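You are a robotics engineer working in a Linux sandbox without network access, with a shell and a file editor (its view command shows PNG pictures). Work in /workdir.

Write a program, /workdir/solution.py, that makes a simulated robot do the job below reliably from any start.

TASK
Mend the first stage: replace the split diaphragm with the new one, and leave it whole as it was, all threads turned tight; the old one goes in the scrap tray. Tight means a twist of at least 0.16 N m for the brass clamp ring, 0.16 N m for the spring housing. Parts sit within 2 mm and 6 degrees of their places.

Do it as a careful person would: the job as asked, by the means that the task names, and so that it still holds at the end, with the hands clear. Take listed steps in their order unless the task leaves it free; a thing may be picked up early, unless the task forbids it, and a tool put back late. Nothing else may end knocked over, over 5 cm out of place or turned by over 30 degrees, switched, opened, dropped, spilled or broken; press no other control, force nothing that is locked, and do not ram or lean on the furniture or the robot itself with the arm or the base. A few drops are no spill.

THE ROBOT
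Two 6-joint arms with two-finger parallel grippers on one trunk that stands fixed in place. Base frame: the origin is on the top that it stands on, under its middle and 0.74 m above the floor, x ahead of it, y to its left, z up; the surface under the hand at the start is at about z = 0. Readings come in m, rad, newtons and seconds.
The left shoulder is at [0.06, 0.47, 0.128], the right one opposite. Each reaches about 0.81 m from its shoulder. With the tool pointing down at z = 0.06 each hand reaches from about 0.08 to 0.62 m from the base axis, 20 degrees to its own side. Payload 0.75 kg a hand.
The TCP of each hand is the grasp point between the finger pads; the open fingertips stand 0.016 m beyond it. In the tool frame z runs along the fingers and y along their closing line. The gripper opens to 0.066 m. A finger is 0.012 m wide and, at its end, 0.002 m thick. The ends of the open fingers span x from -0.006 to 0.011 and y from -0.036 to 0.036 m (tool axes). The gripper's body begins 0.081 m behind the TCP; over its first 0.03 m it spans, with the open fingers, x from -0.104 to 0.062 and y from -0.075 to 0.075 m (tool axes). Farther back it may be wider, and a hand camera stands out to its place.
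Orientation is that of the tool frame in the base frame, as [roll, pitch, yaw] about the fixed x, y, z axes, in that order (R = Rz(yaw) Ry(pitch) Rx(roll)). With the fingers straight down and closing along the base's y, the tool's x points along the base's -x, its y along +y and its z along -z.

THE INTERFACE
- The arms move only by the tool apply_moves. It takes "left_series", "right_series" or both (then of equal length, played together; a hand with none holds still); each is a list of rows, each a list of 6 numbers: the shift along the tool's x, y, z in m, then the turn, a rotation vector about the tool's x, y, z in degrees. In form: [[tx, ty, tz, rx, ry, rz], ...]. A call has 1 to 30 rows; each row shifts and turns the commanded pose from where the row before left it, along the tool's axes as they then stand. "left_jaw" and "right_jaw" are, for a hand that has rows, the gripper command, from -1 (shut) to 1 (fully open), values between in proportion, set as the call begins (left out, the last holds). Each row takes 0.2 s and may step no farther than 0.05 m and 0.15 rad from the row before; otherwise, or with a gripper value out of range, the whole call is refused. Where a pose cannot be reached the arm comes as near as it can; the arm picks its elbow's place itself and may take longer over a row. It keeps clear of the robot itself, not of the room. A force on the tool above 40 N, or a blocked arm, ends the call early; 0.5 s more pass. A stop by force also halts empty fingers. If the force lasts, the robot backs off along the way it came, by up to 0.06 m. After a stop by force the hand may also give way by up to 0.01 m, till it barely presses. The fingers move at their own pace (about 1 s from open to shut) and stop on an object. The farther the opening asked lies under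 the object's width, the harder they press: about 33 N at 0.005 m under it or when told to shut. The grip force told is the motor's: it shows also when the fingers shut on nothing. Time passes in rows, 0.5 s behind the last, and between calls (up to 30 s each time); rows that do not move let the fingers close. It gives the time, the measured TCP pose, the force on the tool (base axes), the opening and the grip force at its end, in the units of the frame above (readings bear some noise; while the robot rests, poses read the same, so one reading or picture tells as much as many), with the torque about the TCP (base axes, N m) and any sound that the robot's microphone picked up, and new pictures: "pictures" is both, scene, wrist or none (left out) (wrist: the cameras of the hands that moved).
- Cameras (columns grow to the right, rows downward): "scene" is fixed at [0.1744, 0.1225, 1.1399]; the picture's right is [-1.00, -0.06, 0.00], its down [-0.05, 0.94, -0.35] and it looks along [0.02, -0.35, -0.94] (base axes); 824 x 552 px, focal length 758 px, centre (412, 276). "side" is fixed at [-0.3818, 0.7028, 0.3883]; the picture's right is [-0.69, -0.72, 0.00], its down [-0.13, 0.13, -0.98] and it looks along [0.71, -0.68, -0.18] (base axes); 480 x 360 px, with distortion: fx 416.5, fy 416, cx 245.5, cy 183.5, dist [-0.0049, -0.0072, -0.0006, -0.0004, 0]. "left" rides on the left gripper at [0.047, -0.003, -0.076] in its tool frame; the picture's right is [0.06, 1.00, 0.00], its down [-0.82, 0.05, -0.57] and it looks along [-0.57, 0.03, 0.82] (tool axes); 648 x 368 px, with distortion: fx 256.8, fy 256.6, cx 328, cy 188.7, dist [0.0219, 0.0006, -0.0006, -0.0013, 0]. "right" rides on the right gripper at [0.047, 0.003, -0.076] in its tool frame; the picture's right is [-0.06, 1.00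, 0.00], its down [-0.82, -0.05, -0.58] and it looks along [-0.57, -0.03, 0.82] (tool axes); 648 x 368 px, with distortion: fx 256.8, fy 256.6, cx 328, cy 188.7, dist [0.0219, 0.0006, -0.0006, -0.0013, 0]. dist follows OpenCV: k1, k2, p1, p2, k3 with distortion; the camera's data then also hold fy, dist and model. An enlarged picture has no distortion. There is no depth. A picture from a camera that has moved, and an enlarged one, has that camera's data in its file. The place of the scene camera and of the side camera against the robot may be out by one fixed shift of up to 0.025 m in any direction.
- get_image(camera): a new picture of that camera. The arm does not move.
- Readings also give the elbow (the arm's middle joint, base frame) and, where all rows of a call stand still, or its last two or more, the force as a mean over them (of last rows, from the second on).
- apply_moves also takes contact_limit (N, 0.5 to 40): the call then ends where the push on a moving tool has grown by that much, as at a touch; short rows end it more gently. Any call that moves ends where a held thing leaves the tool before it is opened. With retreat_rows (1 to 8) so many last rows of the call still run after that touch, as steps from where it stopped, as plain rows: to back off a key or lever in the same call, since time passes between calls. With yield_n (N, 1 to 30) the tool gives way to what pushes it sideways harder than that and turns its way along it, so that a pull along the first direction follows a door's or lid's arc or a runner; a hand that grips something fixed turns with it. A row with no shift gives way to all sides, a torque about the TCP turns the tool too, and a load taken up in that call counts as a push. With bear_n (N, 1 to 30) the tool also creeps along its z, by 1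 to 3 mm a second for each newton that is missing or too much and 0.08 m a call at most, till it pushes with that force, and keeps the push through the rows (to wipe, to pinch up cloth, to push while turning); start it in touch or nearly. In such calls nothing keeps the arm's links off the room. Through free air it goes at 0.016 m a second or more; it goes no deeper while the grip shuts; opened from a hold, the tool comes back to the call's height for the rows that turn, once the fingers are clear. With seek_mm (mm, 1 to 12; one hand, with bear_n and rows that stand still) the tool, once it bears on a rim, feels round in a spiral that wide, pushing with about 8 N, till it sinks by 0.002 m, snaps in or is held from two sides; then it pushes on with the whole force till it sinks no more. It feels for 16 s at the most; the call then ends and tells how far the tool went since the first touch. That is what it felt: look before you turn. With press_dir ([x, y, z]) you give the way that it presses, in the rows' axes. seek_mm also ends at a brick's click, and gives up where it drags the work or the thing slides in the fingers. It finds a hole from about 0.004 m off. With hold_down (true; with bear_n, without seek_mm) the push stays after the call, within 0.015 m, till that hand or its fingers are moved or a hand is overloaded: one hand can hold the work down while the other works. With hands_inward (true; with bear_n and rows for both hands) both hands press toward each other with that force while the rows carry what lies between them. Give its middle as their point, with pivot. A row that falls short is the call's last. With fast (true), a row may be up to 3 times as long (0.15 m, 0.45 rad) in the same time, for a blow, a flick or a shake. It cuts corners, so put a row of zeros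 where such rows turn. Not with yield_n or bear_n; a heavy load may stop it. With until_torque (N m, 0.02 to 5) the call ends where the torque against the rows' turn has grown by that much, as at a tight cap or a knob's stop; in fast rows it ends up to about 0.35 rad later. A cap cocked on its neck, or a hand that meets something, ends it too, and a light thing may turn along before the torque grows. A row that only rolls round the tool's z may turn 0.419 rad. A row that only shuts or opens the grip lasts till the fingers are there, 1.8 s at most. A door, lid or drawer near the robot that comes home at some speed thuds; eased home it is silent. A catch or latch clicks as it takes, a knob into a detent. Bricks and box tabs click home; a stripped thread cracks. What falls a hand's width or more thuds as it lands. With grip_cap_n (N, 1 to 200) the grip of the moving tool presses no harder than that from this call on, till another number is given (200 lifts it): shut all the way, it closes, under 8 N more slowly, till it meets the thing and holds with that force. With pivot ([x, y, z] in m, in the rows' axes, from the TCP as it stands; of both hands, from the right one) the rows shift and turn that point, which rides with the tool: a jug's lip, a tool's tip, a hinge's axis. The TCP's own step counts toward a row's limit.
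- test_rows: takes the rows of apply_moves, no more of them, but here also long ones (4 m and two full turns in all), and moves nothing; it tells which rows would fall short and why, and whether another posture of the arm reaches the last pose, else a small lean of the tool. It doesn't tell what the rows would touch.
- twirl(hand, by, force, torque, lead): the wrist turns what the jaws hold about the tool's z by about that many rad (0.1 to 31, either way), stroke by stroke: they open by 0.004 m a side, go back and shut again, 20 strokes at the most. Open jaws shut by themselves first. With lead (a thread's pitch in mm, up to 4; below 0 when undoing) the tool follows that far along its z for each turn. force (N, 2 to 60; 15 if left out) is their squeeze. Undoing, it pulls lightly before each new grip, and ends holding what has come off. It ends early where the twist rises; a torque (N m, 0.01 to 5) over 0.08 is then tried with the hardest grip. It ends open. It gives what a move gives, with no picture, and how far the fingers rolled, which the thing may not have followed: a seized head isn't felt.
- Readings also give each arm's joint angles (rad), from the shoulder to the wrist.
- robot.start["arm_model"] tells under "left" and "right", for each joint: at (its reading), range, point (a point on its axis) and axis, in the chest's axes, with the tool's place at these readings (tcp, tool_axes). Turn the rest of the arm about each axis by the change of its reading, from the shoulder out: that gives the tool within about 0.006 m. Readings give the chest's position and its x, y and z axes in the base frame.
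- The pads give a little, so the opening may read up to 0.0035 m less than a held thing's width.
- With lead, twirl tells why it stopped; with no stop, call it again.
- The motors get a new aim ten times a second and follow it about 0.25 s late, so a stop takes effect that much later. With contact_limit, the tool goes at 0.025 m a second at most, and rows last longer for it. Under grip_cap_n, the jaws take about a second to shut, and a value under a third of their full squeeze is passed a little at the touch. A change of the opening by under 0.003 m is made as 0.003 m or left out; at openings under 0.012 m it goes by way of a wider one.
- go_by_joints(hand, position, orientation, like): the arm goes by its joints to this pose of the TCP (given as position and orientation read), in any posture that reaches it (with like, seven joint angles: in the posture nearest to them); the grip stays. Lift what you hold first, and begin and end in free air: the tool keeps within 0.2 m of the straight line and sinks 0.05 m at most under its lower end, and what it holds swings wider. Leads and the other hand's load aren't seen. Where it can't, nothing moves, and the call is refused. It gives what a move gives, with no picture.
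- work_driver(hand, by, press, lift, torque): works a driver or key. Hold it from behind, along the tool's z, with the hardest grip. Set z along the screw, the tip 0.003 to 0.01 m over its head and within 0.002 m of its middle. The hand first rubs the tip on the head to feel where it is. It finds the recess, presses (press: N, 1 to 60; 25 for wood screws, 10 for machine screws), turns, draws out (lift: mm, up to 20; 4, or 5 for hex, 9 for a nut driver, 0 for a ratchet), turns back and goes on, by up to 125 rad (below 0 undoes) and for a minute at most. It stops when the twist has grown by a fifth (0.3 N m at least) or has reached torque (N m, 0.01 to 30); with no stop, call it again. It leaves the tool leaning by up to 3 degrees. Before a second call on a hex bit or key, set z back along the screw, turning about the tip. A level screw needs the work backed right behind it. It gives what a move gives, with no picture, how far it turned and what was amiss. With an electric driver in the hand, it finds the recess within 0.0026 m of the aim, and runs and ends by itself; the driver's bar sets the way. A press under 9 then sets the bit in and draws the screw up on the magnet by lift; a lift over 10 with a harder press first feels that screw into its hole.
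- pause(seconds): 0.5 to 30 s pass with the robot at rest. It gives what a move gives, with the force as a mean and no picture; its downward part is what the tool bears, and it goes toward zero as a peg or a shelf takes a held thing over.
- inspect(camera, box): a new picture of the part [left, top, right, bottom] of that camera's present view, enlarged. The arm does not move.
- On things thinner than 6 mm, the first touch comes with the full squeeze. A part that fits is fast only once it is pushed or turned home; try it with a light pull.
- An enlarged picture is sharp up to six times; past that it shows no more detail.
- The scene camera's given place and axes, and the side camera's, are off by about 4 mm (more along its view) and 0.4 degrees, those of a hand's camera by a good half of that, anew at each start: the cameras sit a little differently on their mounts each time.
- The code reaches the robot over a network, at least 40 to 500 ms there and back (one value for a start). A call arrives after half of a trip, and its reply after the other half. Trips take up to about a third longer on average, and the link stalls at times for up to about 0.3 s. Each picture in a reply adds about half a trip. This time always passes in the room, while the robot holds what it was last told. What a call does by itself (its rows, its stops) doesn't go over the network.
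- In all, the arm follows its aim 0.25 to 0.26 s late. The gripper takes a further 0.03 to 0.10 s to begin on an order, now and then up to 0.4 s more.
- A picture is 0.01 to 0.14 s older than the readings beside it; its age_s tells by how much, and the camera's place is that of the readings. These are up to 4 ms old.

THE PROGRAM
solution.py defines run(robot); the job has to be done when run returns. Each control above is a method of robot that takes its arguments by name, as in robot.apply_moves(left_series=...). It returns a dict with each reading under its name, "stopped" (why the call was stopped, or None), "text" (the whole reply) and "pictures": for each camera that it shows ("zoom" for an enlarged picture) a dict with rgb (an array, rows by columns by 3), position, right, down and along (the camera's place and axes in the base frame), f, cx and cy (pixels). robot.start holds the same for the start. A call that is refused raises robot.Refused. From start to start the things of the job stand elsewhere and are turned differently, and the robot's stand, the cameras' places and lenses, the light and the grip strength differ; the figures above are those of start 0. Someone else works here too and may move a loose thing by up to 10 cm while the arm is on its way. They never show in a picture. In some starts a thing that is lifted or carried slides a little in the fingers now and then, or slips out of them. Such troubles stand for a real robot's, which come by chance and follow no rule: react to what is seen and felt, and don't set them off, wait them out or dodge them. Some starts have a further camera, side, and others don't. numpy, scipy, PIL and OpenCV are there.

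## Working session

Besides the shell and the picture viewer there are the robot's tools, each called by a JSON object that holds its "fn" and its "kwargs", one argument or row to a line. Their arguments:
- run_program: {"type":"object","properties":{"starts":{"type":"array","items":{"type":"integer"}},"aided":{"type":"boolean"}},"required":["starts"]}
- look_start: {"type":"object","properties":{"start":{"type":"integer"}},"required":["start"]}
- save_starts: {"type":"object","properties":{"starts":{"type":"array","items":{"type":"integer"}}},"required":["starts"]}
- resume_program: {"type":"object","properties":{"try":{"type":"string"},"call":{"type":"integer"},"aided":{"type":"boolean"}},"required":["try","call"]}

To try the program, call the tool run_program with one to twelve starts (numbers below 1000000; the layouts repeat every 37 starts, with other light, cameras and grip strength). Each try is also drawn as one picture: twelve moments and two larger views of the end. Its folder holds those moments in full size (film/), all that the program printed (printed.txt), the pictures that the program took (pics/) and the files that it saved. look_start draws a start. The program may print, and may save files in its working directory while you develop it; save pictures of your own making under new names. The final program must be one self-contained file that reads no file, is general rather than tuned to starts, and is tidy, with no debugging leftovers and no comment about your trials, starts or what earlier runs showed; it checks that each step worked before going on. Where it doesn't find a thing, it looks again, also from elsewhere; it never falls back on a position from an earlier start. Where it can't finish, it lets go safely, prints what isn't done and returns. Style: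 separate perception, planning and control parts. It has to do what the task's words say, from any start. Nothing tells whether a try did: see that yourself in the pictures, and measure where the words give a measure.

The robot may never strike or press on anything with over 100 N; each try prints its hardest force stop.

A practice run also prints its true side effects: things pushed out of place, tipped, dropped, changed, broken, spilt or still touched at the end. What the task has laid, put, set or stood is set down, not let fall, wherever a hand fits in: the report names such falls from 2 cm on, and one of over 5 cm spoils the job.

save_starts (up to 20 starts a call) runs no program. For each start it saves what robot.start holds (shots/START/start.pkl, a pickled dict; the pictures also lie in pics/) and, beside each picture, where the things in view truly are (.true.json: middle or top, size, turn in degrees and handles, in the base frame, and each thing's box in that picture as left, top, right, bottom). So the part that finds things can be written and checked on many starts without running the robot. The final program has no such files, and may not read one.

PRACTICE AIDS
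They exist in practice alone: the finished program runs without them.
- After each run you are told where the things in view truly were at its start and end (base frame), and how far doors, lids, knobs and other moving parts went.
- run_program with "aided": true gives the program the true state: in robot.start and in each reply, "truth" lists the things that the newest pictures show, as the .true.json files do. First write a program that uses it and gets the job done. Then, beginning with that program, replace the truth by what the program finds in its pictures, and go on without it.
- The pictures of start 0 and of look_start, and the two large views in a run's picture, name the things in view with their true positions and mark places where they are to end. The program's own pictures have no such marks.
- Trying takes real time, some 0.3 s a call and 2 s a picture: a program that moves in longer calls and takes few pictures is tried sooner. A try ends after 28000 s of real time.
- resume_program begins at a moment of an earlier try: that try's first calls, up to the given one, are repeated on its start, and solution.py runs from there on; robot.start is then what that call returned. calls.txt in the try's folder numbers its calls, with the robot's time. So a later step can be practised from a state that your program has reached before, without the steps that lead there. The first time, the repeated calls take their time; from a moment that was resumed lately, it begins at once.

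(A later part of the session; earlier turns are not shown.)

View /workdir/pics/m.png

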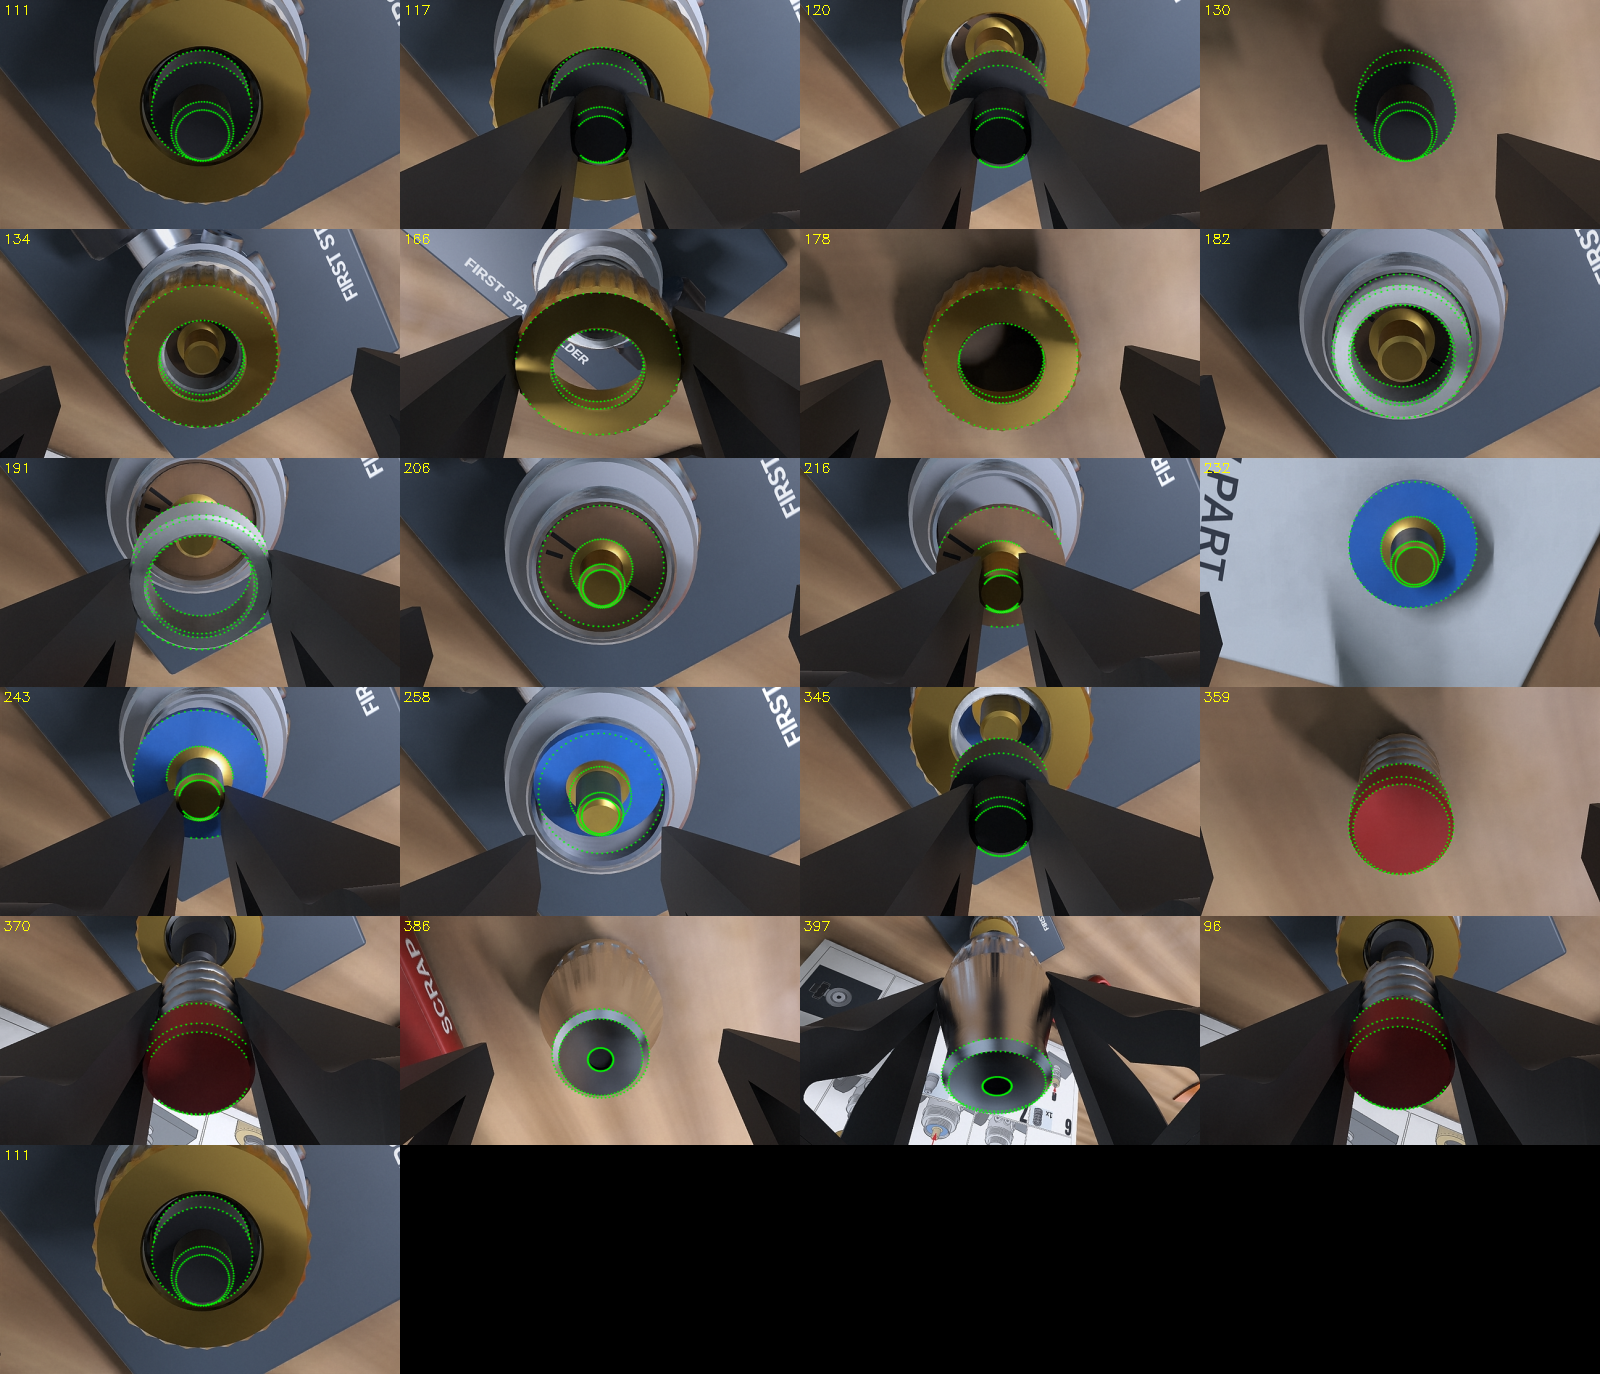

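```bash
cd /workdir && ls && wc -l src/*.py && cat src/a_geo.py src/b_see.py
```

```text
a1.py
a2.py
a3.py
a4.py
dev2.py
devlib.py
e1.py
e10.py
e11.py
e2.py
e20.py
e21.py
e22.py
e3.py
e4.py
e5.py
e6.py
e7.py
e8.py
e9.py
last.sh
mk.sh
mont.py
o.sh
off.py
pics
plot.py
runs
shapes0.py
shots
solution.py
src
start0
t1.py
t10.py
t11.py
t2.py
t3.py
t4.py
t5.py
t6.py
t7.py
t8.py
t9.py
vis.py
   96 src/a_geo.py
  421 src/b_see.py
   86 src/c_plan.py
  261 src/d_ctl.py
  188 src/e_job.py
   64 src/z_dev.py
 1116 total
"""Replace the split diaphragm of a regulator's first stage, using the right arm.

The file has four parts: geometry, perception, planning and control.  The job at
the end strings them together.  Lengths are in metres and angles in radians.
"""
import itertools
from dataclasses import dataclass

import cv2
import numpy as np
from scipy.ndimage import gaussian_filter1d, map_coordinates
from scipy.optimize import least_squares
from scipy.spatial.transform import Rotation

MM = 1e-3
UP = np.array([0.0, 0.0, 1.0])


class Trouble(Exception):
    """A step could not be done."""


# =============================================================================
# Geometry
# =============================================================================

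def turn(vector):
    """Rotation matrix of a rotation vector."""
    return cv2.Rodrigues(np.asarray(vector, float))[0]


def turn_vector(matrix):
    return Rotation.from_matrix(matrix).as_rotvec()


def about_z(angle):
    return turn([0.0, 0.0, angle])


def pointing_down(yaw=0.0, lean=0.0):
    """Tool axes with the fingers down; at yaw 0 the camera is on the robot's side."""
    return about_z(yaw) @ turn([0.0, lean, 0.0]) @ np.diag([-1.0, 1.0, -1.0])


def at_height(xy, z):
    return np.array([xy[0], xy[1], z], float)


def norm(vector):
    return float(np.linalg.norm(vector))


class Chain:
    """Kinematics of the six moving joints of the right arm, in the base frame."""

    MOVING = [0, 1, 3, 4, 5, 6]

    def __init__(self, start):
        model = start["arm_model"]["right"]
        chest = np.array(start["chest position"], float)
        self.home = np.array(model["at"], float)[self.MOVING]
        self.points = np.array(model["point"], float)[self.MOVING] + chest
        axes = np.array(model["axis"], float)[self.MOVING]
        self.axes = axes / np.linalg.norm(axes, axis=1, keepdims=True)
        self.tcp = np.array(model["tcp"], float) + chest
        self.tool = Rotation.from_matrix(np.array(model["tool_axes"], float).T).as_matrix()

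    def _walk(self, joints):
        rot, shift, frames = np.eye(3), np.zeros(3), []
        for point, axis, angle in zip(self.points, self.axes, joints - self.home):
            frames.append((rot @ point + shift, rot @ axis))
            step = turn(axis * angle)
            shift = shift + rot @ (point - step @ point)
            rot = rot @ step
        return rot @ self.tcp + shift, rot @ self.tool, frames

    def forward(self, joints):
        return self._walk(joints)[:2]

    def jacobian(self, joints, point=(0.0, 0.0, 0.0)):
        """Motion of a point that rides with the tool, and the tool's turn, per joint."""
        tcp, axes, frames = self._walk(joints)
        origins, directions = (np.array(column) for column in zip(*frames))
        return np.vstack([np.cross(directions, tcp + axes @ point - origins).T, directions.T])

    def inverse(self, position, axes, seed):
        joints = np.array(seed, float)
        for _ in range(40):
            tcp, now = self.forward(joints)
            error = np.r_[position - tcp, turn_vector(axes @ now.T)]
            if norm(error) < 1e-7:
                return joints
            step = np.linalg.lstsq(self.jacobian(joints), error, rcond=1e-6)[0]
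            joints += step * min(1.0, 0.4 / np.abs(step).max())
        raise Trouble("a pose is out of the arm's reach")


# =============================================================================
# Perception
# =============================================================================

PLATE_HALF = np.array([72.0, 58.0]) * MM
PLATE_TOP = 17.5 * MM
TRAY_HALF = np.array([55.0, 45.0]) * MM
TRAY_RIM, TRAY_FLOOR = 22 * MM, 4 * MM
HOUSING_TOP = 143.3 * MM
HOUSING_HOLE = 3.9 * MM
FINGERTIP = 16.0 * MM
FULL_OPENING = 66.0 * MM
# One open finger's outline near its end as the camera sees it: from, to, outward (tool frame, mm).
FINGER_OUTLINE = [((8.7, 33.0, 16.0), (-0.9, 33.0, 16.0), (0, -1, 0)),
                  ((-0.9, 33.0, 16.0), (-2.8, 33.2, 10.0), (-1, 0, 0)),
                  ((8.5, 35.3, 16.0), (7.2, 40.0, 16.0), (1, 0, 0))]

RED = (1.0, 0.0, 0.0)
BRIGHT = (0.33, 0.34, 0.33)
WARM = (1.0, 0.0, -1.0)


def picture_pose(picture):
    axes = np.array([picture["right"], picture["down"], picture["along"]], float).T
    return np.array(picture["position"], float), Rotation.from_matrix(axes).as_matrix()


def sample(image, pixels):
    return map_coordinates(image, [pixels[..., 1], pixels[..., 0]], order=1, mode="nearest")


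def soften(gaps, scale):
    """Residuals whose squares grow only slowly beyond scale, so that stray edges count little."""
    return np.sign(gaps) * scale * np.sqrt(np.log1p((gaps / scale) ** 2))


class Rig:
    """The arm and its camera as they truly are.

    The errors are six joint offsets, the camera's shift and turn on its seat, and a lift.
    """

    SPREAD = np.r_[1e-5, 0.004, 0.004, 0.08, 0.08, 0.08, [2.5 * MM] * 3, [0.004] * 3, 1.5 * MM]

    def __init__(self, chain, reading):
        self.chain = chain
        tcp, axes = read_pose(reading)
        place, view = picture_pose(reading["pictures"]["right"])
        self.seat = axes.T @ (place - tcp), axes.T @ view
        self.errors = np.zeros(13)
        self.whole_view = View(reading["pictures"]["right"], self, chain.home)

    @property
    def offsets(self):
        return self.errors[:6]

    def joints_of(self, picture, seed):
        """The joint readings at which a picture was taken."""
        place, view = picture_pose(picture)
        axes = view @ self.seat[1].T
        return self.chain.inverse(place - axes @ self.seat[0], axes, seed)

    def tool(self, joints):
        tcp, axes = self.chain.forward(joints + self.offsets)
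        return tcp + self.errors[12] * UP, axes

    def joints_for(self, tcp, axes, seed):
        return self.chain.inverse(tcp - self.errors[12] * UP, axes, seed + self.offsets) - self.offsets

    def camera_in_tool(self):
        return self.seat[0] + self.errors[6:9], turn(self.errors[9:12]) @ self.seat[1]

    def camera(self, joints):
        tcp, axes = self.tool(joints)
        place, view = self.camera_in_tool()
        return tcp + axes @ place, axes @ view


def read_pose(reading):
    return (np.array(reading["right_position"], float),
            Rotation.from_euler("xyz", reading["right_orientation"]).as_matrix())


class View:
    """A picture of the hand camera, placed by the rig."""

    def __init__(self, picture, rig, seed, opening=FULL_OPENING):
        self.rgb = np.asarray(picture["rgb"], np.float32)
        self.opening = opening
        self.focal = np.array([picture["f"], picture.get("fy", picture["f"])], float)
        self.centre = np.array([picture["cx"], picture["cy"]], float) - 0.5
        self.distortion = picture.get("dist")
        self.rig = rig
        self.joints = rig.joints_of(picture, seed)
        self.place()

    def place(self):
        self.position, self.axes = self.rig.camera(self.joints)

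    def from_tool(self, points):
        tcp, axes = self.rig.tool(self.joints)
        return tcp + np.asarray(points) @ axes.T

    def project(self, points):
        local = (np.asarray(points) - self.position) @ self.axes
        depth = np.maximum(local[..., 2], 1e-3)
        x, y = local[..., 0] / depth, local[..., 1] / depth
        if self.distortion is not None:
            k1, k2, p1, p2, k3 = self.distortion
            r = np.minimum(x * x + y * y, 4.0)
            gain = 1 + r * (k1 + r * (k2 + r * k3))
            x, y = (x * gain + 2 * p1 * x * y + p2 * (r + 2 * x * x),
                    y * gain + 2 * p2 * x * y + p1 * (r + 2 * y * y))
        return np.stack([x, y], -1) * self.focal + self.centre

    def shows(self, pixels, margin=3):
        rows, columns = self.rgb.shape[:2]
        return ((pixels[..., 0] > margin) & (pixels[..., 0] < columns - 1 - margin)
                & (pixels[..., 1] > margin) & (pixels[..., 1] < rows - 1 - margin))

    def sees(self, points):
        """Which points are in the picture and not behind a finger."""
        tcp, axes = self.rig.tool(self.joints)
        eye = self.rig.camera_in_tool()[0]
        rays = (points - tcp) @ axes - eye
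        crossing = eye + rays * np.minimum((FINGERTIP - eye[2]) / np.maximum(rays[..., 2:], 1e-6), 1.0)
        hidden = (np.abs(crossing[..., 1]) > self.opening / 2 - 0.5 * MM) & (crossing[..., 0] < 10 * MM)
        return self.shows(self.project(points)) & ~hidden

    def channel(self, mix):
        return self.rgb @ np.array(mix, np.float32)

    def lightness(self):
        return np.log(self.channel(BRIGHT) + 12.0)

    def warmth(self):
        """About 0.35 on wood, 0 on white and grey, and -0.2 on the holder's plate."""
        return self.channel(WARM) / (self.rgb[..., 0] + self.rgb[..., 2] + 20.0)

    def normals(self, points, along, outward):
        """Pixels of an outline's points and its outward normals in the picture."""
        pixels = self.project(points)
        tangent = self.project(points + 1e-5 * along) - pixels
        normal = np.stack([tangent[:, 1], -tangent[:, 0]], -1)
        normal /= np.linalg.norm(normal, axis=1, keepdims=True) + 1e-12
        side = np.sum((self.project(points + 1e-5 * outward) - pixels) * normal, axis=1)
        return pixels, normal * np.where(side < 0, -1.0, 1.0)[:, None]

    def trace(self, image, pixels, normals, span):
        """Where the image rises most steeply along each normal, within span (an angle)."""
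        reach = max(span * self.focal[0], 2.5)
        steps = np.arange(-reach - 2, reach + 2, 0.2)
        profile = sample(image, pixels[:, None] + steps[None, :, None] * normals[:, None])
        slope = gaussian_filter1d(profile, 5, axis=1, order=1)[:, 10:-10] * 5
        best = slope.argmax(axis=1)
        edges = pixels + steps[10:-10][best][:, None] * normals
        inside = (best > 0) & (best < slope.shape[1] - 1) & self.shows(edges)
        return edges, np.where(inside, slope.max(axis=1), 0.0)

    def from_above(self, image, low, high, z, cell):
        """The image spread on a level plane, and which of its cells are in view."""
        x, y = np.meshgrid(np.arange(low[0], high[0], cell), np.arange(low[1], high[1], cell), indexing="ij")
        points = np.stack([x, y, np.full_like(x, z)], -1)
        return sample(image, self.project(points)), self.sees(points), points


class Edges:
    """Edge points found in a view, with the model points that they belong to."""

    def __init__(self, view, model, edges, normals, good):
        self.view, self.model = view, model[good]
        self.edges, self.normals, self.good = edges[good], normals[good], good

    def misfit(self, points):
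        """Distances of the placed model points from their edges, in mrad."""
        gap = np.sum((self.view.project(points) - self.edges) * self.normals, axis=1)
        return 1e3 * gap / self.view.focal[0]


def on_holder(holder, points):
    """Points of the holder's own frame in the base frame; holder is (x, y, yaw)."""
    return points @ about_z(holder[2]).T + [holder[0], holder[1], 0.0]


def ring_points(radius, z, count=72, arc=np.pi, middle=0.0):
    """Points of a level circle about the z axis, and their outward directions."""
    angles = middle + arc * np.linspace(-1, 1, count, endpoint=False)
    outward = np.stack([np.cos(angles), np.sin(angles), np.zeros(count)], -1)
    return radius * outward + z * UP, outward


def spot_rectangle(view, likeness, half, z, near, reach):
    """(x, y, yaw) and score of the level rectangle that best covers where likeness is 1, not -1."""
    cell, size = 3 * MM, reach + norm(half) + 20 * MM
    values, seen, points = view.from_above(likeness, near[:2] - size, near[:2] + size, z, cell)
    values = np.where(seen, values, 0.0).astype(np.float32)
    allowed = np.linalg.norm(points[..., :2] - near[:2], axis=-1) < reach
    u, v = np.meshgrid(*[np.arange(-38, 39) * cell] * 2, indexing="ij")
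    best = (None, -1.0)
    for yaw in np.arange(0, np.pi, 0.06):
        c, s = np.cos(yaw), np.sin(yaw)
        out = np.maximum(abs(c * u + s * v) - half[0], abs(c * v - s * u) - half[1])
        inner, outer = (out < 0) & (out > -25 * MM), (out > 0) & (out < 18 * MM)
        stencil = (inner / inner.sum() - outer / outer.sum()).astype(np.float32)
        score = cv2.filter2D(values, -1, stencil, borderType=cv2.BORDER_CONSTANT)
        score -= cv2.filter2D(-seen.astype(np.float32), -1, stencil, borderType=cv2.BORDER_CONSTANT)
        peak = np.unravel_index(np.where(allowed, score, -2.0).argmax(), score.shape)
        if score[peak] > best[1]:
            best = (np.r_[points[peak][:2], yaw], float(score[peak]))
    return best


def spot_plate(view, near, reach):
    """Rough (x, y, yaw) of the holder, whose plate is bluish, or None."""
    bluish = np.where(view.channel(BRIGHT) > 150, -1.0, np.clip((0.12 - view.warmth()) / 0.2, -1.0, 1.0))
    holder, score = spot_rectangle(view, bluish, PLATE_HALF, PLATE_TOP, near, reach)
    return holder if score > 0.6 else None


def spot_tray(view, near, reach):
    """(x, y, yaw) of the red tray, or None."""
    red, green, blue = np.moveaxis(view.rgb + 8.0, -1, 0)
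    redness = np.clip(np.log(red * blue / green ** 2) / 0.2 - 1.8, -1.0, 1.0)
    tray, score = spot_rectangle(view, redness, TRAY_HALF, 0.75 * TRAY_RIM, near, reach)
    return tray if score > 0.9 else None


def plate_edges(view, holder, span):
    """The plate's upper edges, where they stand against the wood."""
    spread = np.linspace(-0.9, 0.9, 30)[:, None]
    sides = np.array([[1.0, 0, 0], [-1.0, 0, 0], [0, 1.0, 0], [0, -1.0, 0]])
    half = np.r_[PLATE_HALF, 0.0]
    model = np.vstack([(side + spread * np.cross(UP, side)) * half + PLATE_TOP * UP for side in sides])
    points = on_holder(holder, model)
    outward = np.repeat(sides, len(spread), axis=0) @ about_z(holder[2]).T
    pixels, normals = view.normals(points, np.cross(UP, outward), outward)
    edges, strength = view.trace(view.channel(WARM), pixels, normals, span)
    beside = normals * max(2.5, 0.008 * view.focal[0])
    warmth = view.warmth()
    good = ((strength > 3) & (sample(warmth, edges - beside) < 0.0) & (sample(warmth, edges + beside) > 0.12)
            & (np.sum((view.position - points) * outward, axis=1) < span * 0.2))
    return Edges(view, model, edges, normals, good)


def housing_edges(view, holder, span):
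    """The rim of the black hole in the housing's top."""
    model, outward = ring_points(HOUSING_HOLE, HOUSING_TOP, 40)
    outward = outward @ about_z(holder[2]).T
    pixels, normals = view.normals(on_holder(holder, model), np.cross(UP, outward), outward)
    edges, strength = view.trace(view.lightness(), pixels, normals, span)
    return Edges(view, model, edges, normals, strength > 0.05)


def finger_edges(view, span):
    """The outlines of the two open fingertips against a lighter ground."""
    model, along, outward = [], [], []
    for side in (-1.0, 1.0):
        for start, end, out in FINGER_OUTLINE:
            start, end, out = (np.array(v) * [1.0, side, 1.0] * MM for v in (start, end, out))
            for share in np.linspace(0.15, 0.85, 12):
                model.append(start + share * (end - start))
                along.append((end - start) / norm(end - start))
                outward.append(out / MM)
    model = np.array(model)
    axes = view.rig.tool(view.joints)[1]
    pixels, normals = view.normals(view.from_tool(model), np.array(along) @ axes.T, np.array(outward) @ axes.T)
    edges, strength = view.trace(np.log(view.channel(RED) + 30.0), pixels, normals, span)
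    return Edges(view, model, edges, normals, strength > 0.05)


def calibrate(rig, holder, views, finger_view=None, spans=(0.02, 0.01)):
    """Fit the rig's errors and the holder's place to views of the closed first stage.

    Returns the holder's place and the share of the expected edge points that fit.
    """
    everything = views + ([finger_view] if finger_view else [])
    for span in spans:
        for view in everything:
            view.place()
        fixed = [plate_edges(view, holder, span) for view in views]
        if span < 0.035:
            fixed += [housing_edges(view, holder, span) for view in views]
        fingers = [finger_edges(finger_view, span)] if finger_view else []

        def gaps(values):
            rig.errors = values[:13]
            for view in everything:
                view.place()
            parts = [found.misfit(on_holder(values[13:], found.model)) for found in fixed]
            parts += [found.misfit(found.view.from_tool(found.model)) for found in fingers] * 2
            return np.concatenate(parts)

        def costs(values):
            return np.r_[soften(gaps(values), 100 * span) / (250 * span), values[:13] / Rig.SPREAD]

        values = least_squares(costs, np.r_[rig.errors, holder], max_nfev=25,
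                               x_scale=np.r_[Rig.SPREAD, 0.02, 0.02, 0.1]).x
        fitting, holder = np.sum(np.abs(gaps(values)) < 2.5), values[13:]
    return holder, fitting / (110.0 * len(views) + 144 * len(fingers))



def follow_holder(view, holder, spans=(0.04, 0.015, 0.008)):
    """The holder's place by its plate's edges, and how many edge points bear it out."""
    for span in spans:
        found = plate_edges(view, holder, span)

        def gaps(values):
            return found.misfit(on_holder(values, found.model))

        before = holder
        holder = least_squares(lambda v: np.r_[soften(gaps(v), 100 * span), (v - before) / [0.02, 0.02, 0.2]],
                               holder, x_scale=[0.01, 0.01, 0.1], max_nfev=25).x
    return holder, int(np.sum(np.abs(gaps(holder)) < 2.5))


class Shape:
    """A round part as the camera sees it, in mm from the middle of its underside.

    Its circles are (radius, height); its solids, which may hide them, (bore, radius, from, to).
    """

    COUNT = 72

    def __init__(self, circles, solids):
        self.solids = np.array(solids) * MM
        self.points = np.array([ring_points(radius * MM, z * MM, self.COUNT)[0] for radius, z in circles])

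    def placed(self, place, tilt=(0.0, 0.0)):
        return place + self.points @ turn([tilt[0], tilt[1], 0.0]).T

    def hides(self, place, points, eye):
        hidden = np.zeros(points.shape[:-1], bool)
        for bore, radius, low, high in self.solids:
            for z in place[2] + np.linspace(low, high, 6):
                share = (z - points[..., 2:]) / (eye[2] - points[..., 2:])
                out = np.linalg.norm((points + share * (eye - points) - place)[..., :2], axis=-1)
                hidden |= (share[..., 0] > 0.002) & (out > bore) & (out < radius)
        return hidden


class EdgeMap:
    """How sharply a view's colours change, and which way."""

    def __init__(self, view, blur):
        down, right = np.gradient(cv2.GaussianBlur(view.rgb, (0, 0), blur) * 2.5 * blur, axis=(0, 1))
        self.tensor = np.stack([right * right, right * down, down * down], -1).mean(axis=2).astype(np.float32)

    def response(self, pixels, normals):
        """From 0 up: how clearly an edge with these normals runs through these pixels."""
        flat = pixels.reshape(-1, pixels.shape[-2], 2).astype(np.float32)
        values = np.concatenate([cv2.remap(self.tensor, flat[first:first + 30000], None, cv2.INTER_LINEAR)
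                                 for first in range(0, len(flat), 30000)])
        xx, xy, yy = np.moveaxis(values.reshape(pixels.shape[:-1] + (3,)), -1, 0)
        across = xx * normals[..., 0] ** 2 + 2 * xy * normals[..., 0] * normals[..., 1] + yy * normals[..., 1] ** 2
        return np.log(np.maximum((across + 9.0) / (3 * np.abs(xx + yy - across) + 9.0), 1.0))


def circle_normals(pixels):
    along = np.roll(pixels, -1, -2) - np.roll(pixels, 1, -2)
    return along[..., ::-1] * [1.0, -1.0] / (np.linalg.norm(along, axis=-1, keepdims=True) + 1e-9)


@dataclass
class Sighting:
    place: np.ndarray
    tilt: np.ndarray
    share: float         # of the expected edges that were seen


def in_sight(view, shape, place, others):
    points = shape.placed(place)
    visible = view.sees(points)
    for other, where in [(shape, place)] + list(others):
        visible &= ~other.hides(where, points, view.position)
    return visible


def search_shape(view, shape, place, shifts, blur, others=(), every=1):
    """Scores of the shape at each shift from a place; blur is a length at that place."""
    visible = in_sight(view, shape, place, others)[:, ::every]
    edges = EdgeMap(view, max(0.8, blur * view.focal[0] / norm(view.position - place)))
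    scores = []
    for some in np.array_split(shifts, len(shifts) // 2000 + 1):
        pixels = view.project(some[:, None, None] + shape.placed(place)[:, ::every])
        scores.append((np.minimum(edges.response(pixels, circle_normals(pixels)), 3.5) * visible).sum(axis=(1, 2)))
    return np.concatenate(scores) / max(visible.sum(), 1)


def lattice(reach, step, ray=UP, depths=(0.0,)):
    across = np.arange(-reach, reach + step / 2, step)
    return np.array([[x, y, 0.0] + depth * ray for x in across for y in across for depth in depths])


def fit_shape(view, shape, guess, reach=6 * MM, doubt=0.7 * MM, sway=0.01, others=(), tilt=(0.0, 0.0)):
    """Find a part near a guess, whose height is known to within doubt and its tilt to within sway."""
    ray = (view.position - guess) / (view.position - guess)[2]
    place = guess
    for span, step, depths in ((reach, 0.5 * MM, (0.0,) if doubt < MM else np.linspace(-2, 2, 5) * doubt),
                               (0.6 * MM, 0.15 * MM, np.linspace(-1, 1, 5) * doubt)):
        shifts = lattice(span, step, ray, depths)
        scores = search_shape(view, shape, place, shifts, 0.6 * step, others)
        place = place + shifts[(scores - 0.03 * ((place[2] + shifts[:, 2] - guess[2]) / doubt) ** 2).argmax()]
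    edges, pose = EdgeMap(view, 1.1), np.r_[place, tilt]
    prior, spread = np.r_[guess[2], tilt], np.array([doubt, sway, sway])
    for span in (4.0, 2.5, 1.5):
        pixels = view.project(shape.placed(pose[:3], pose[3:]))
        normals, steps = circle_normals(pixels), np.arange(-span - 1, span + 1.1, 0.2)
        profile = edges.response(pixels + steps[:, None, None, None] * normals, normals)
        profile = gaussian_filter1d(profile, 3, axis=0)
        best, visible = profile.argmax(axis=0), in_sight(view, shape, pose[:3], others)
        good = visible & (profile.max(axis=0) > 0.7) & (np.abs(steps[best]) <= span)
        found, weight = pixels + steps[best][..., None] * normals, 2.0 * np.sqrt(16 / max(good.sum(), 16))

        def costs(values):
            gaps = np.sum((view.project(shape.placed(values[:3], values[3:])) - found) * normals, axis=-1)
            return np.r_[weight * soften(gaps[good], 0.4 * span), (values[2:] - prior) / spread]

        pose = least_squares(costs, pose, x_scale=[MM, MM, MM, 0.05, 0.05], max_nfev=15).x
    return Sighting(pose[:3], pose[3:], good.sum() / max(visible.sum(), 40))
```

```bash
cd /workdir && cat src/c_plan.py src/d_ctl.py
```

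```text
# =============================================================================
# Planning
# =============================================================================

@dataclass(frozen=True)
class Part:
    """A part of the first stage.  Heights are those of its underside over the table."""
    name: str
    radius: float
    height: float
    seat: float          # where it sits when all is put together
    entry: float         # where, coming down, it begins to go into or over what is below
    below: float         # the top of what is below it
    width: float         # between the fingers
    hold: float          # fingertips over its underside
    pitch: float = 0.0   # of its thread

    @property
    def grip_point(self):
        """Its underside's middle in the tool frame: on the roll axis if it is to be turned."""
        return np.array([0.7 * MM if self.pitch else 3.9 * MM, 0.0, FINGERTIP + self.hold])


def part(name, *millimetres):
    return Part(name, *(value * MM for value in millimetres))


DIAPHRAGM = part("diaphragm", 13, 13, 85, 90, 90, 8, 7.7)
THRUST_RING = part("thrust ring", 12.5, 8, 88, 90, 98, 25, 4.0)
CLAMP_RING = part("clamp ring", 19, 18, 82, 90, 98, 38, 3.0, 1.5)
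PAD = part("spring pad", 8.5, 18, 94, 100, 100, 10, 10.5)
SPRING = part("spring with its guide", 10, 36, 102, 112, 112, 18, 4.0)
HOUSING = part("spring housing", 24, 71.3, 72, 82, 138, 48, 14.0, 1.5)
STACK = [HOUSING, SPRING, PAD, CLAMP_RING, THRUST_RING]

# The hand as boxes, each from a height over the fingertips up: height, tool x from, to, half y.
HAND = np.array([(0, -12, 16, 40), (20, -16, 22, 55), (45, -25, 30, 70),
                 (65, -30, 70, 78), (93, -107, 70, 78)]) * MM


@dataclass
class Obstacle:
    place: np.ndarray
    radius: float
    height: float


def hand_clearance(place, yaw, tip_height, obstacles):
    """The least level distance between the hand over this place and the obstacles."""
    least, axes = 1.0, pointing_down(yaw)
    for obstacle in obstacles:
        x, y, _ = axes.T @ at_height(obstacle.place[:2] - place[:2], 0.0)
        for start, back, front, half in HAND:
            if tip_height + start < obstacle.height + 5 * MM:
                least = min(least, np.hypot(max(back - x, x - front, 0), max(abs(y) - half, 0)) - obstacle.radius)
    return least


def radial_yaw(chain, place):
    """The yaw at which the fingers close across the arm, the way in which it moves most exactly."""
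    away = place[:2] - chain.points[0][:2]
    return float(np.arctan2(away[1], away[0]))


def fixed_obstacles(chain, holder):
    return [Obstacle(holder[:2], 26 * MM, 0.145), Obstacle(holder[:2], 70 * MM, 0.075),
            Obstacle(holder[:2], norm(PLATE_HALF), PLATE_TOP),
            Obstacle(chain.points[0][:2], 0.105, 0.12), Obstacle(np.zeros(2), 0.09, 0.4)]


def parking_spots(chain, holder, thing, obstacles, taken):
    """Spots where a part can stand and be taken again, nearest to the holder first.

    taken maps the other parts to their spots, which have to stay within the hand's reach.
    """
    others = [Obstacle(spot, other.radius, other.height) for other, spot in taken.items()]
    grid = [np.array([x, y]) for x in np.arange(0.12, 0.30, 0.01) for y in np.arange(-0.28, 0.0, 0.01)]
    for spot in sorted(grid, key=lambda xy: norm(xy - holder[:2])):
        itself = [Obstacle(spot, thing.radius, thing.height)]
        if (all(norm(spot - o.place[:2]) > thing.radius + o.radius + 12 * MM for o in obstacles + others)
                and hand_clearance(spot, radial_yaw(chain, spot), thing.hold, obstacles + others) > 10 * MM
                and all(hand_clearance(place, radial_yaw(chain, place), other.hold, itself) > 10 * MM
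                        for other, place in taken.items())):
            yield spot


# =============================================================================
# Control
# =============================================================================

ROLL_LIMIT = 2.88
EXACT = (0.35 * MM, 0.35 * MM, 1.0 * MM)


class Arm:
    """Moves the true tool to wanted poses, in spite of the joints' offsets and friction.

    A joint follows its command only once that lies a certain play ahead of it, so each
    command is the wanted reading plus the joint's sag plus its play on the side to which
    it has to go.  The sag is learnt anew from every move through free air.
    """

    PLAY = np.array([2.5, 15.0, 8.5, 2.5, 5.5, 4.0]) * 1e-3
    LATTICE = np.array(list(itertools.product(np.linspace(-1, 1, 17), repeat=3)))

    def __init__(self, robot):
        self.robot = robot
        self.chain = Chain(robot.start)
        self.rig = Rig(self.chain, robot.start)
        self._note(robot.start)
        self.command = self.joints.copy()
        self.sag = np.zeros(6)
        self.side = np.zeros(6)

    # ---- readings ----

    def _note(self, reading):
        self.reading = reading
        angles = np.array(reading["right_joint angles"], float)[Chain.MOVING]
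        tcp, axes = read_pose(reading)
        halfway = turn(turn_vector(self.chain.forward(angles)[1] @ axes.T) / 2) @ axes
        self.joints = self.chain.inverse(tcp, halfway, angles)

    @property
    def opening(self):
        return self.reading["right_gripper_width"]

    @property
    def push(self):
        """The upward force on the tool, with the joints' friction in it."""
        return self.reading["right_contact_force"][2]

    @property
    def axes(self):
        return self.rig.tool(self.joints)[1]

    def where(self, point=(0.0, 0.0, 0.0)):
        """The place of a point that rides with the tool."""
        tcp, axes = self.rig.tool(self.joints)
        return tcp + axes @ point

    def in_tool(self, place):
        return self.axes.T @ (place - self.where())

    @property
    def yaw(self):
        ahead, rough = -self.axes[:, 0], self.joints[0] - self.joints[5]
        return rough + (np.arctan2(ahead[1], ahead[0]) - rough + np.pi) % (2 * np.pi) - np.pi

    # ---- pictures ----

    def look(self, points=None):
        """A picture of the hand camera; given points, enlarged so that it just shows them."""
        if points is None:
            picture = self.robot.get_image(camera="right")["pictures"]["right"]
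        else:
            picture = self.robot.inspect(camera="right", box=self._box(points))["pictures"]["zoom"]
        view = View(picture, self.rig, self.joints, self.opening)
        self.joints = view.joints
        return view

    def _box(self, points):
        whole = self.rig.whole_view
        whole.joints = self.joints
        whole.place()
        size = np.array(whole.rgb.shape[1::-1], float)
        pixels = np.clip(whole.project(points), 0, size)
        low, high = pixels.min(axis=0), pixels.max(axis=0)
        half = size / 2 * np.clip(((high - low + 16) / size).max(), 1 / 6, 0.98)
        middle = np.clip((low + high) / 2, half, size - half)
        return [float(v) for v in np.r_[middle - half, middle + half]]

    # ---- commands ----

    def _send(self, commands, opening=None, **options):
        """Play joint commands as rows; returns why the robot stopped, or None."""
        if opening is not None:
            options["right_jaw"] = float(np.clip(2 * opening / FULL_OPENING - 1, -1, 1))
        position, axes = self.chain.forward(self.command)
        rows, last = [], self.command
        for command in commands:
            goal, goal_axes = self.chain.forward(command)
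            shift, twist = axes.T @ (goal - position), turn_vector(axes.T @ goal_axes)
            if norm(command[:5] - last[:5]) < 1e-9:
                shift, twist = np.zeros(3), UP * (command[5] - last[5])
            rows.append([float(v) for v in np.r_[shift, np.degrees(twist)]])
            position, axes, last = goal, goal_axes, command
        for first in range(0, len(rows), 30):
            self._note(self.robot.apply_moves(right_series=rows[first:first + 30], **options))
            stopped = self.reading["stopped"] or ("out of reach" if "out of reach" in self.reading["text"] else None)
            if stopped:
                self.command = self.joints.copy()
                return stopped
        self.command = last
        return None

    def _learn(self, before, pushed):
        """After a free move: a joint that was pushed along trails by just its play."""
        lag = self.command - self.joints - self.sag
        moved = pushed & ((self.joints - before) * self.side > 0.0015)
        self.sag += lag - np.where(moved, self.side * self.PLAY, np.clip(lag, -self.PLAY, self.PLAY))

    def _follow(self, path, free=True, rest=1, **options):
        """Take the joints through these readings."""
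        commands, command, held, pushed = [], self.command.copy(), self.joints.copy(), np.zeros(6, bool)
        before = held
        for wanted in path:
            step = wanted - held
            goes = np.abs(step) > np.where(np.sign(step) == self.side, 1e-6, 0.1 * self.PLAY)
            before = np.where(goes & (np.sign(step) != self.side), held, before)
            self.side = np.where(goes, np.sign(step), self.side)
            held = np.where(goes, wanted, held)
            command = np.where(goes, wanted + self.sag + self.side * self.PLAY, command)
            commands.append(command)
            pushed |= goes
        stopped = self._send(commands + [command] * rest, **options)
        if free and not stopped:
            self._learn(before, pushed)
        return stopped

    def travel(self, places, yaw=None, lean=0.0, point=(0.0, 0.0, 0.0), pace=0.04, **options):
        """Take a point of the tool along straight lines through the places."""
        yaw = self.yaw if yaw is None else yaw
        path, joints = [], self.joints
        if abs(yaw - self.yaw) > 0.5:
            goal = np.clip(joints[5] + self.yaw - yaw, -ROLL_LIMIT, ROLL_LIMIT)
            count = int(abs(goal - joints[5]) / 0.38) + 1
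            path = [np.r_[joints[:5], roll] for roll in np.linspace(joints[5], goal, count + 1)[1:]]
            joints = path[-1]
        place, axes = self.rig.tool(joints)
        place, last_axes = place + axes @ point, pointing_down(yaw, lean)
        for goal in np.atleast_2d(places):
            twist = turn_vector(last_axes @ axes.T)
            count = int(max(norm(goal - place) / pace, norm(twist) / 0.09)) + 1
            shares = np.cumsum([0.5] + [1.0] * (count - 1) + [0.5]) / count if count > 1 else [1.0]
            for share in shares:
                between = turn(share * twist) @ axes
                joints = self.rig.joints_for(place + share * (goal - place) - between @ point, between, joints)
                path.append(joints)
            place, axes = goal, last_axes
        return self._follow(path, **options)

    def step(self, place, point, leeway=EXACT, free=True, **options):
        """A short, exact move: the plain shift that, by the joints' play, ends nearest.

        The leeway tells, along each of the tool's axes, how large a miss is all right.
        """
        scale = np.zeros((5, 6))
        scale[:3, :3], scale[3:, 3:5] = self.axes.T / np.array(leeway)[:, None], np.eye(2) / 0.025
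        effect = scale @ self.chain.jacobian(self.joints + self.rig.offsets, point)
        glide = np.linalg.inv(self.chain.jacobian(self.command))[:, :3]
        lag = self.command - self.joints - self.sag
        shift = straight = place - self.where(point)
        wanted = scale @ np.r_[straight, turn_vector(pointing_down(self.yaw) @ self.axes.T)]
        reversal = (0.25 * self.PLAY * np.linalg.norm(effect, axis=0)) ** 2
        for size in (8 * MM, 2.5 * MM, 0.6 * MM):
            shifts = shift + size * self.LATTICE
            ahead = lag + shifts @ glide.T
            moves = ahead - np.clip(ahead, -self.PLAY, self.PLAY)
            costs = (np.sum((moves @ effect.T - wanted) ** 2, axis=1) + (moves * self.side < 0) @ reversal
                     + np.sum((shifts - straight) ** 2, axis=1) / (10 * MM) ** 2)
            shift, move = shifts[costs.argmin()], moves[costs.argmin()]
        before = self.joints
        self.side = np.where(move != 0, np.sign(move), self.side)
        stopped = self.shift(shift, **options)
        if free and not stopped:
            self._learn(before, move != 0)
        return stopped

    def shift(self, shift, **options):
        """Shift the command as it is, without turning it."""
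        position, axes = self.chain.forward(self.command)
        count = int(norm(shift) / (3 * MM)) + 1
        commands = [self.chain.inverse(position + shift * (k + 1) / count, axes, self.command) for k in range(count)]
        return self._send(commands + commands[-1:], **options)

    def is_at(self, place, point, leeway):
        return bool(np.all(np.abs(self.in_tool(place) - point) < leeway))

    def approach(self, place, point, leeway=EXACT, **options):
        """Come down on a place in ever shorter steps; tells whether it got within the leeway."""
        for height in (10 * MM, 5 * MM, 2 * MM):
            if self.where(point)[2] - place[2] > height + 2 * MM:
                self.step(place + height * UP, point, **options)
        for _ in range(4):
            if self.is_at(place, point, leeway):
                return True
            self.step(place, point, leeway, **options)
        return self.is_at(place, point, leeway)

    def press(self, place, point, stride=2 * MM):
        """Go down along the upright through a place until the tool bears on something.

        Returns False if it has passed the place's height without that.
        """
        level, reach = self.push, stride
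        while self.where(point)[2] > place[2]:
            before = self.where(point)[2]
            if self.step(at_height(place, before - reach), point, free=False):
                raise Trouble("the hand was stopped while it went down")
            sunk = before - self.where(point)[2]
            if sunk > 0.7 * reach:
                level, reach = self.push, stride
            elif self.push - level > 9 or sunk < 0.6 * MM and (self.push - level > 4 or reach > 4 * MM):
                return True
            elif sunk < 0.6 * MM:
                reach += 1.2 * MM
            T_(self, 'press', point)
        return False

    def lift(self, height, pace=0.015, **options):
        """Straight up, with the tool turned as it is."""
        tcp, axes = self.rig.tool(self.joints)
        count = int(abs(height) / pace) + 1
        path = [self.rig.joints_for(tcp + height * (k + 1) / count * UP, axes, self.joints) for k in range(count)]
        return self._follow(path, **options)

    def roll(self, angle, rise=0.0, pace=0.38, **options):
        """Turn the tool about its own axis, and let it rise meanwhile."""
        count = int(abs(angle) / pace) + 1
        row = [0.0, 0.0, float(-rise / count), 0.0, 0.0, float(np.degrees(angle / count))]
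        position, axes = self.chain.forward(self.command)
        self._note(self.robot.apply_moves(right_series=[row] * count, **options))
        self.command = self.chain.inverse(position - rise * axes[:, 2], axes, self.command)
        self.command[5] += angle
        if self.reading["stopped"]:
            self.command = self.joints.copy()
        return self.reading["stopped"]

    def relax(self, rows=1, **options):
        """Put the command amid each joint's play, so that the tool presses on nothing."""
        return self._send([self.joints + self.sag] * rows, **options)

    def can_reach(self, tcp, yaw):
        """Ask the robot whether the tool can come down on this place."""
        position, axes = self.chain.forward(self.command)
        rows = []
        for height in (0.12, 0.06, 0.0):
            goal, goal_axes = self.chain.forward(self.rig.joints_for(tcp + height * UP, pointing_down(yaw), self.joints))
            rows.append([float(v) for v in np.r_[axes.T @ (goal - position), np.degrees(turn_vector(axes.T @ goal_axes))]])
            position, axes = goal, goal_axes
        return "fall short" not in self.robot.test_rows(right_series=rows)["text"]

    def set_jaws(self, opening, **options):
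        return self._send([self.command], opening=opening, **options)
```

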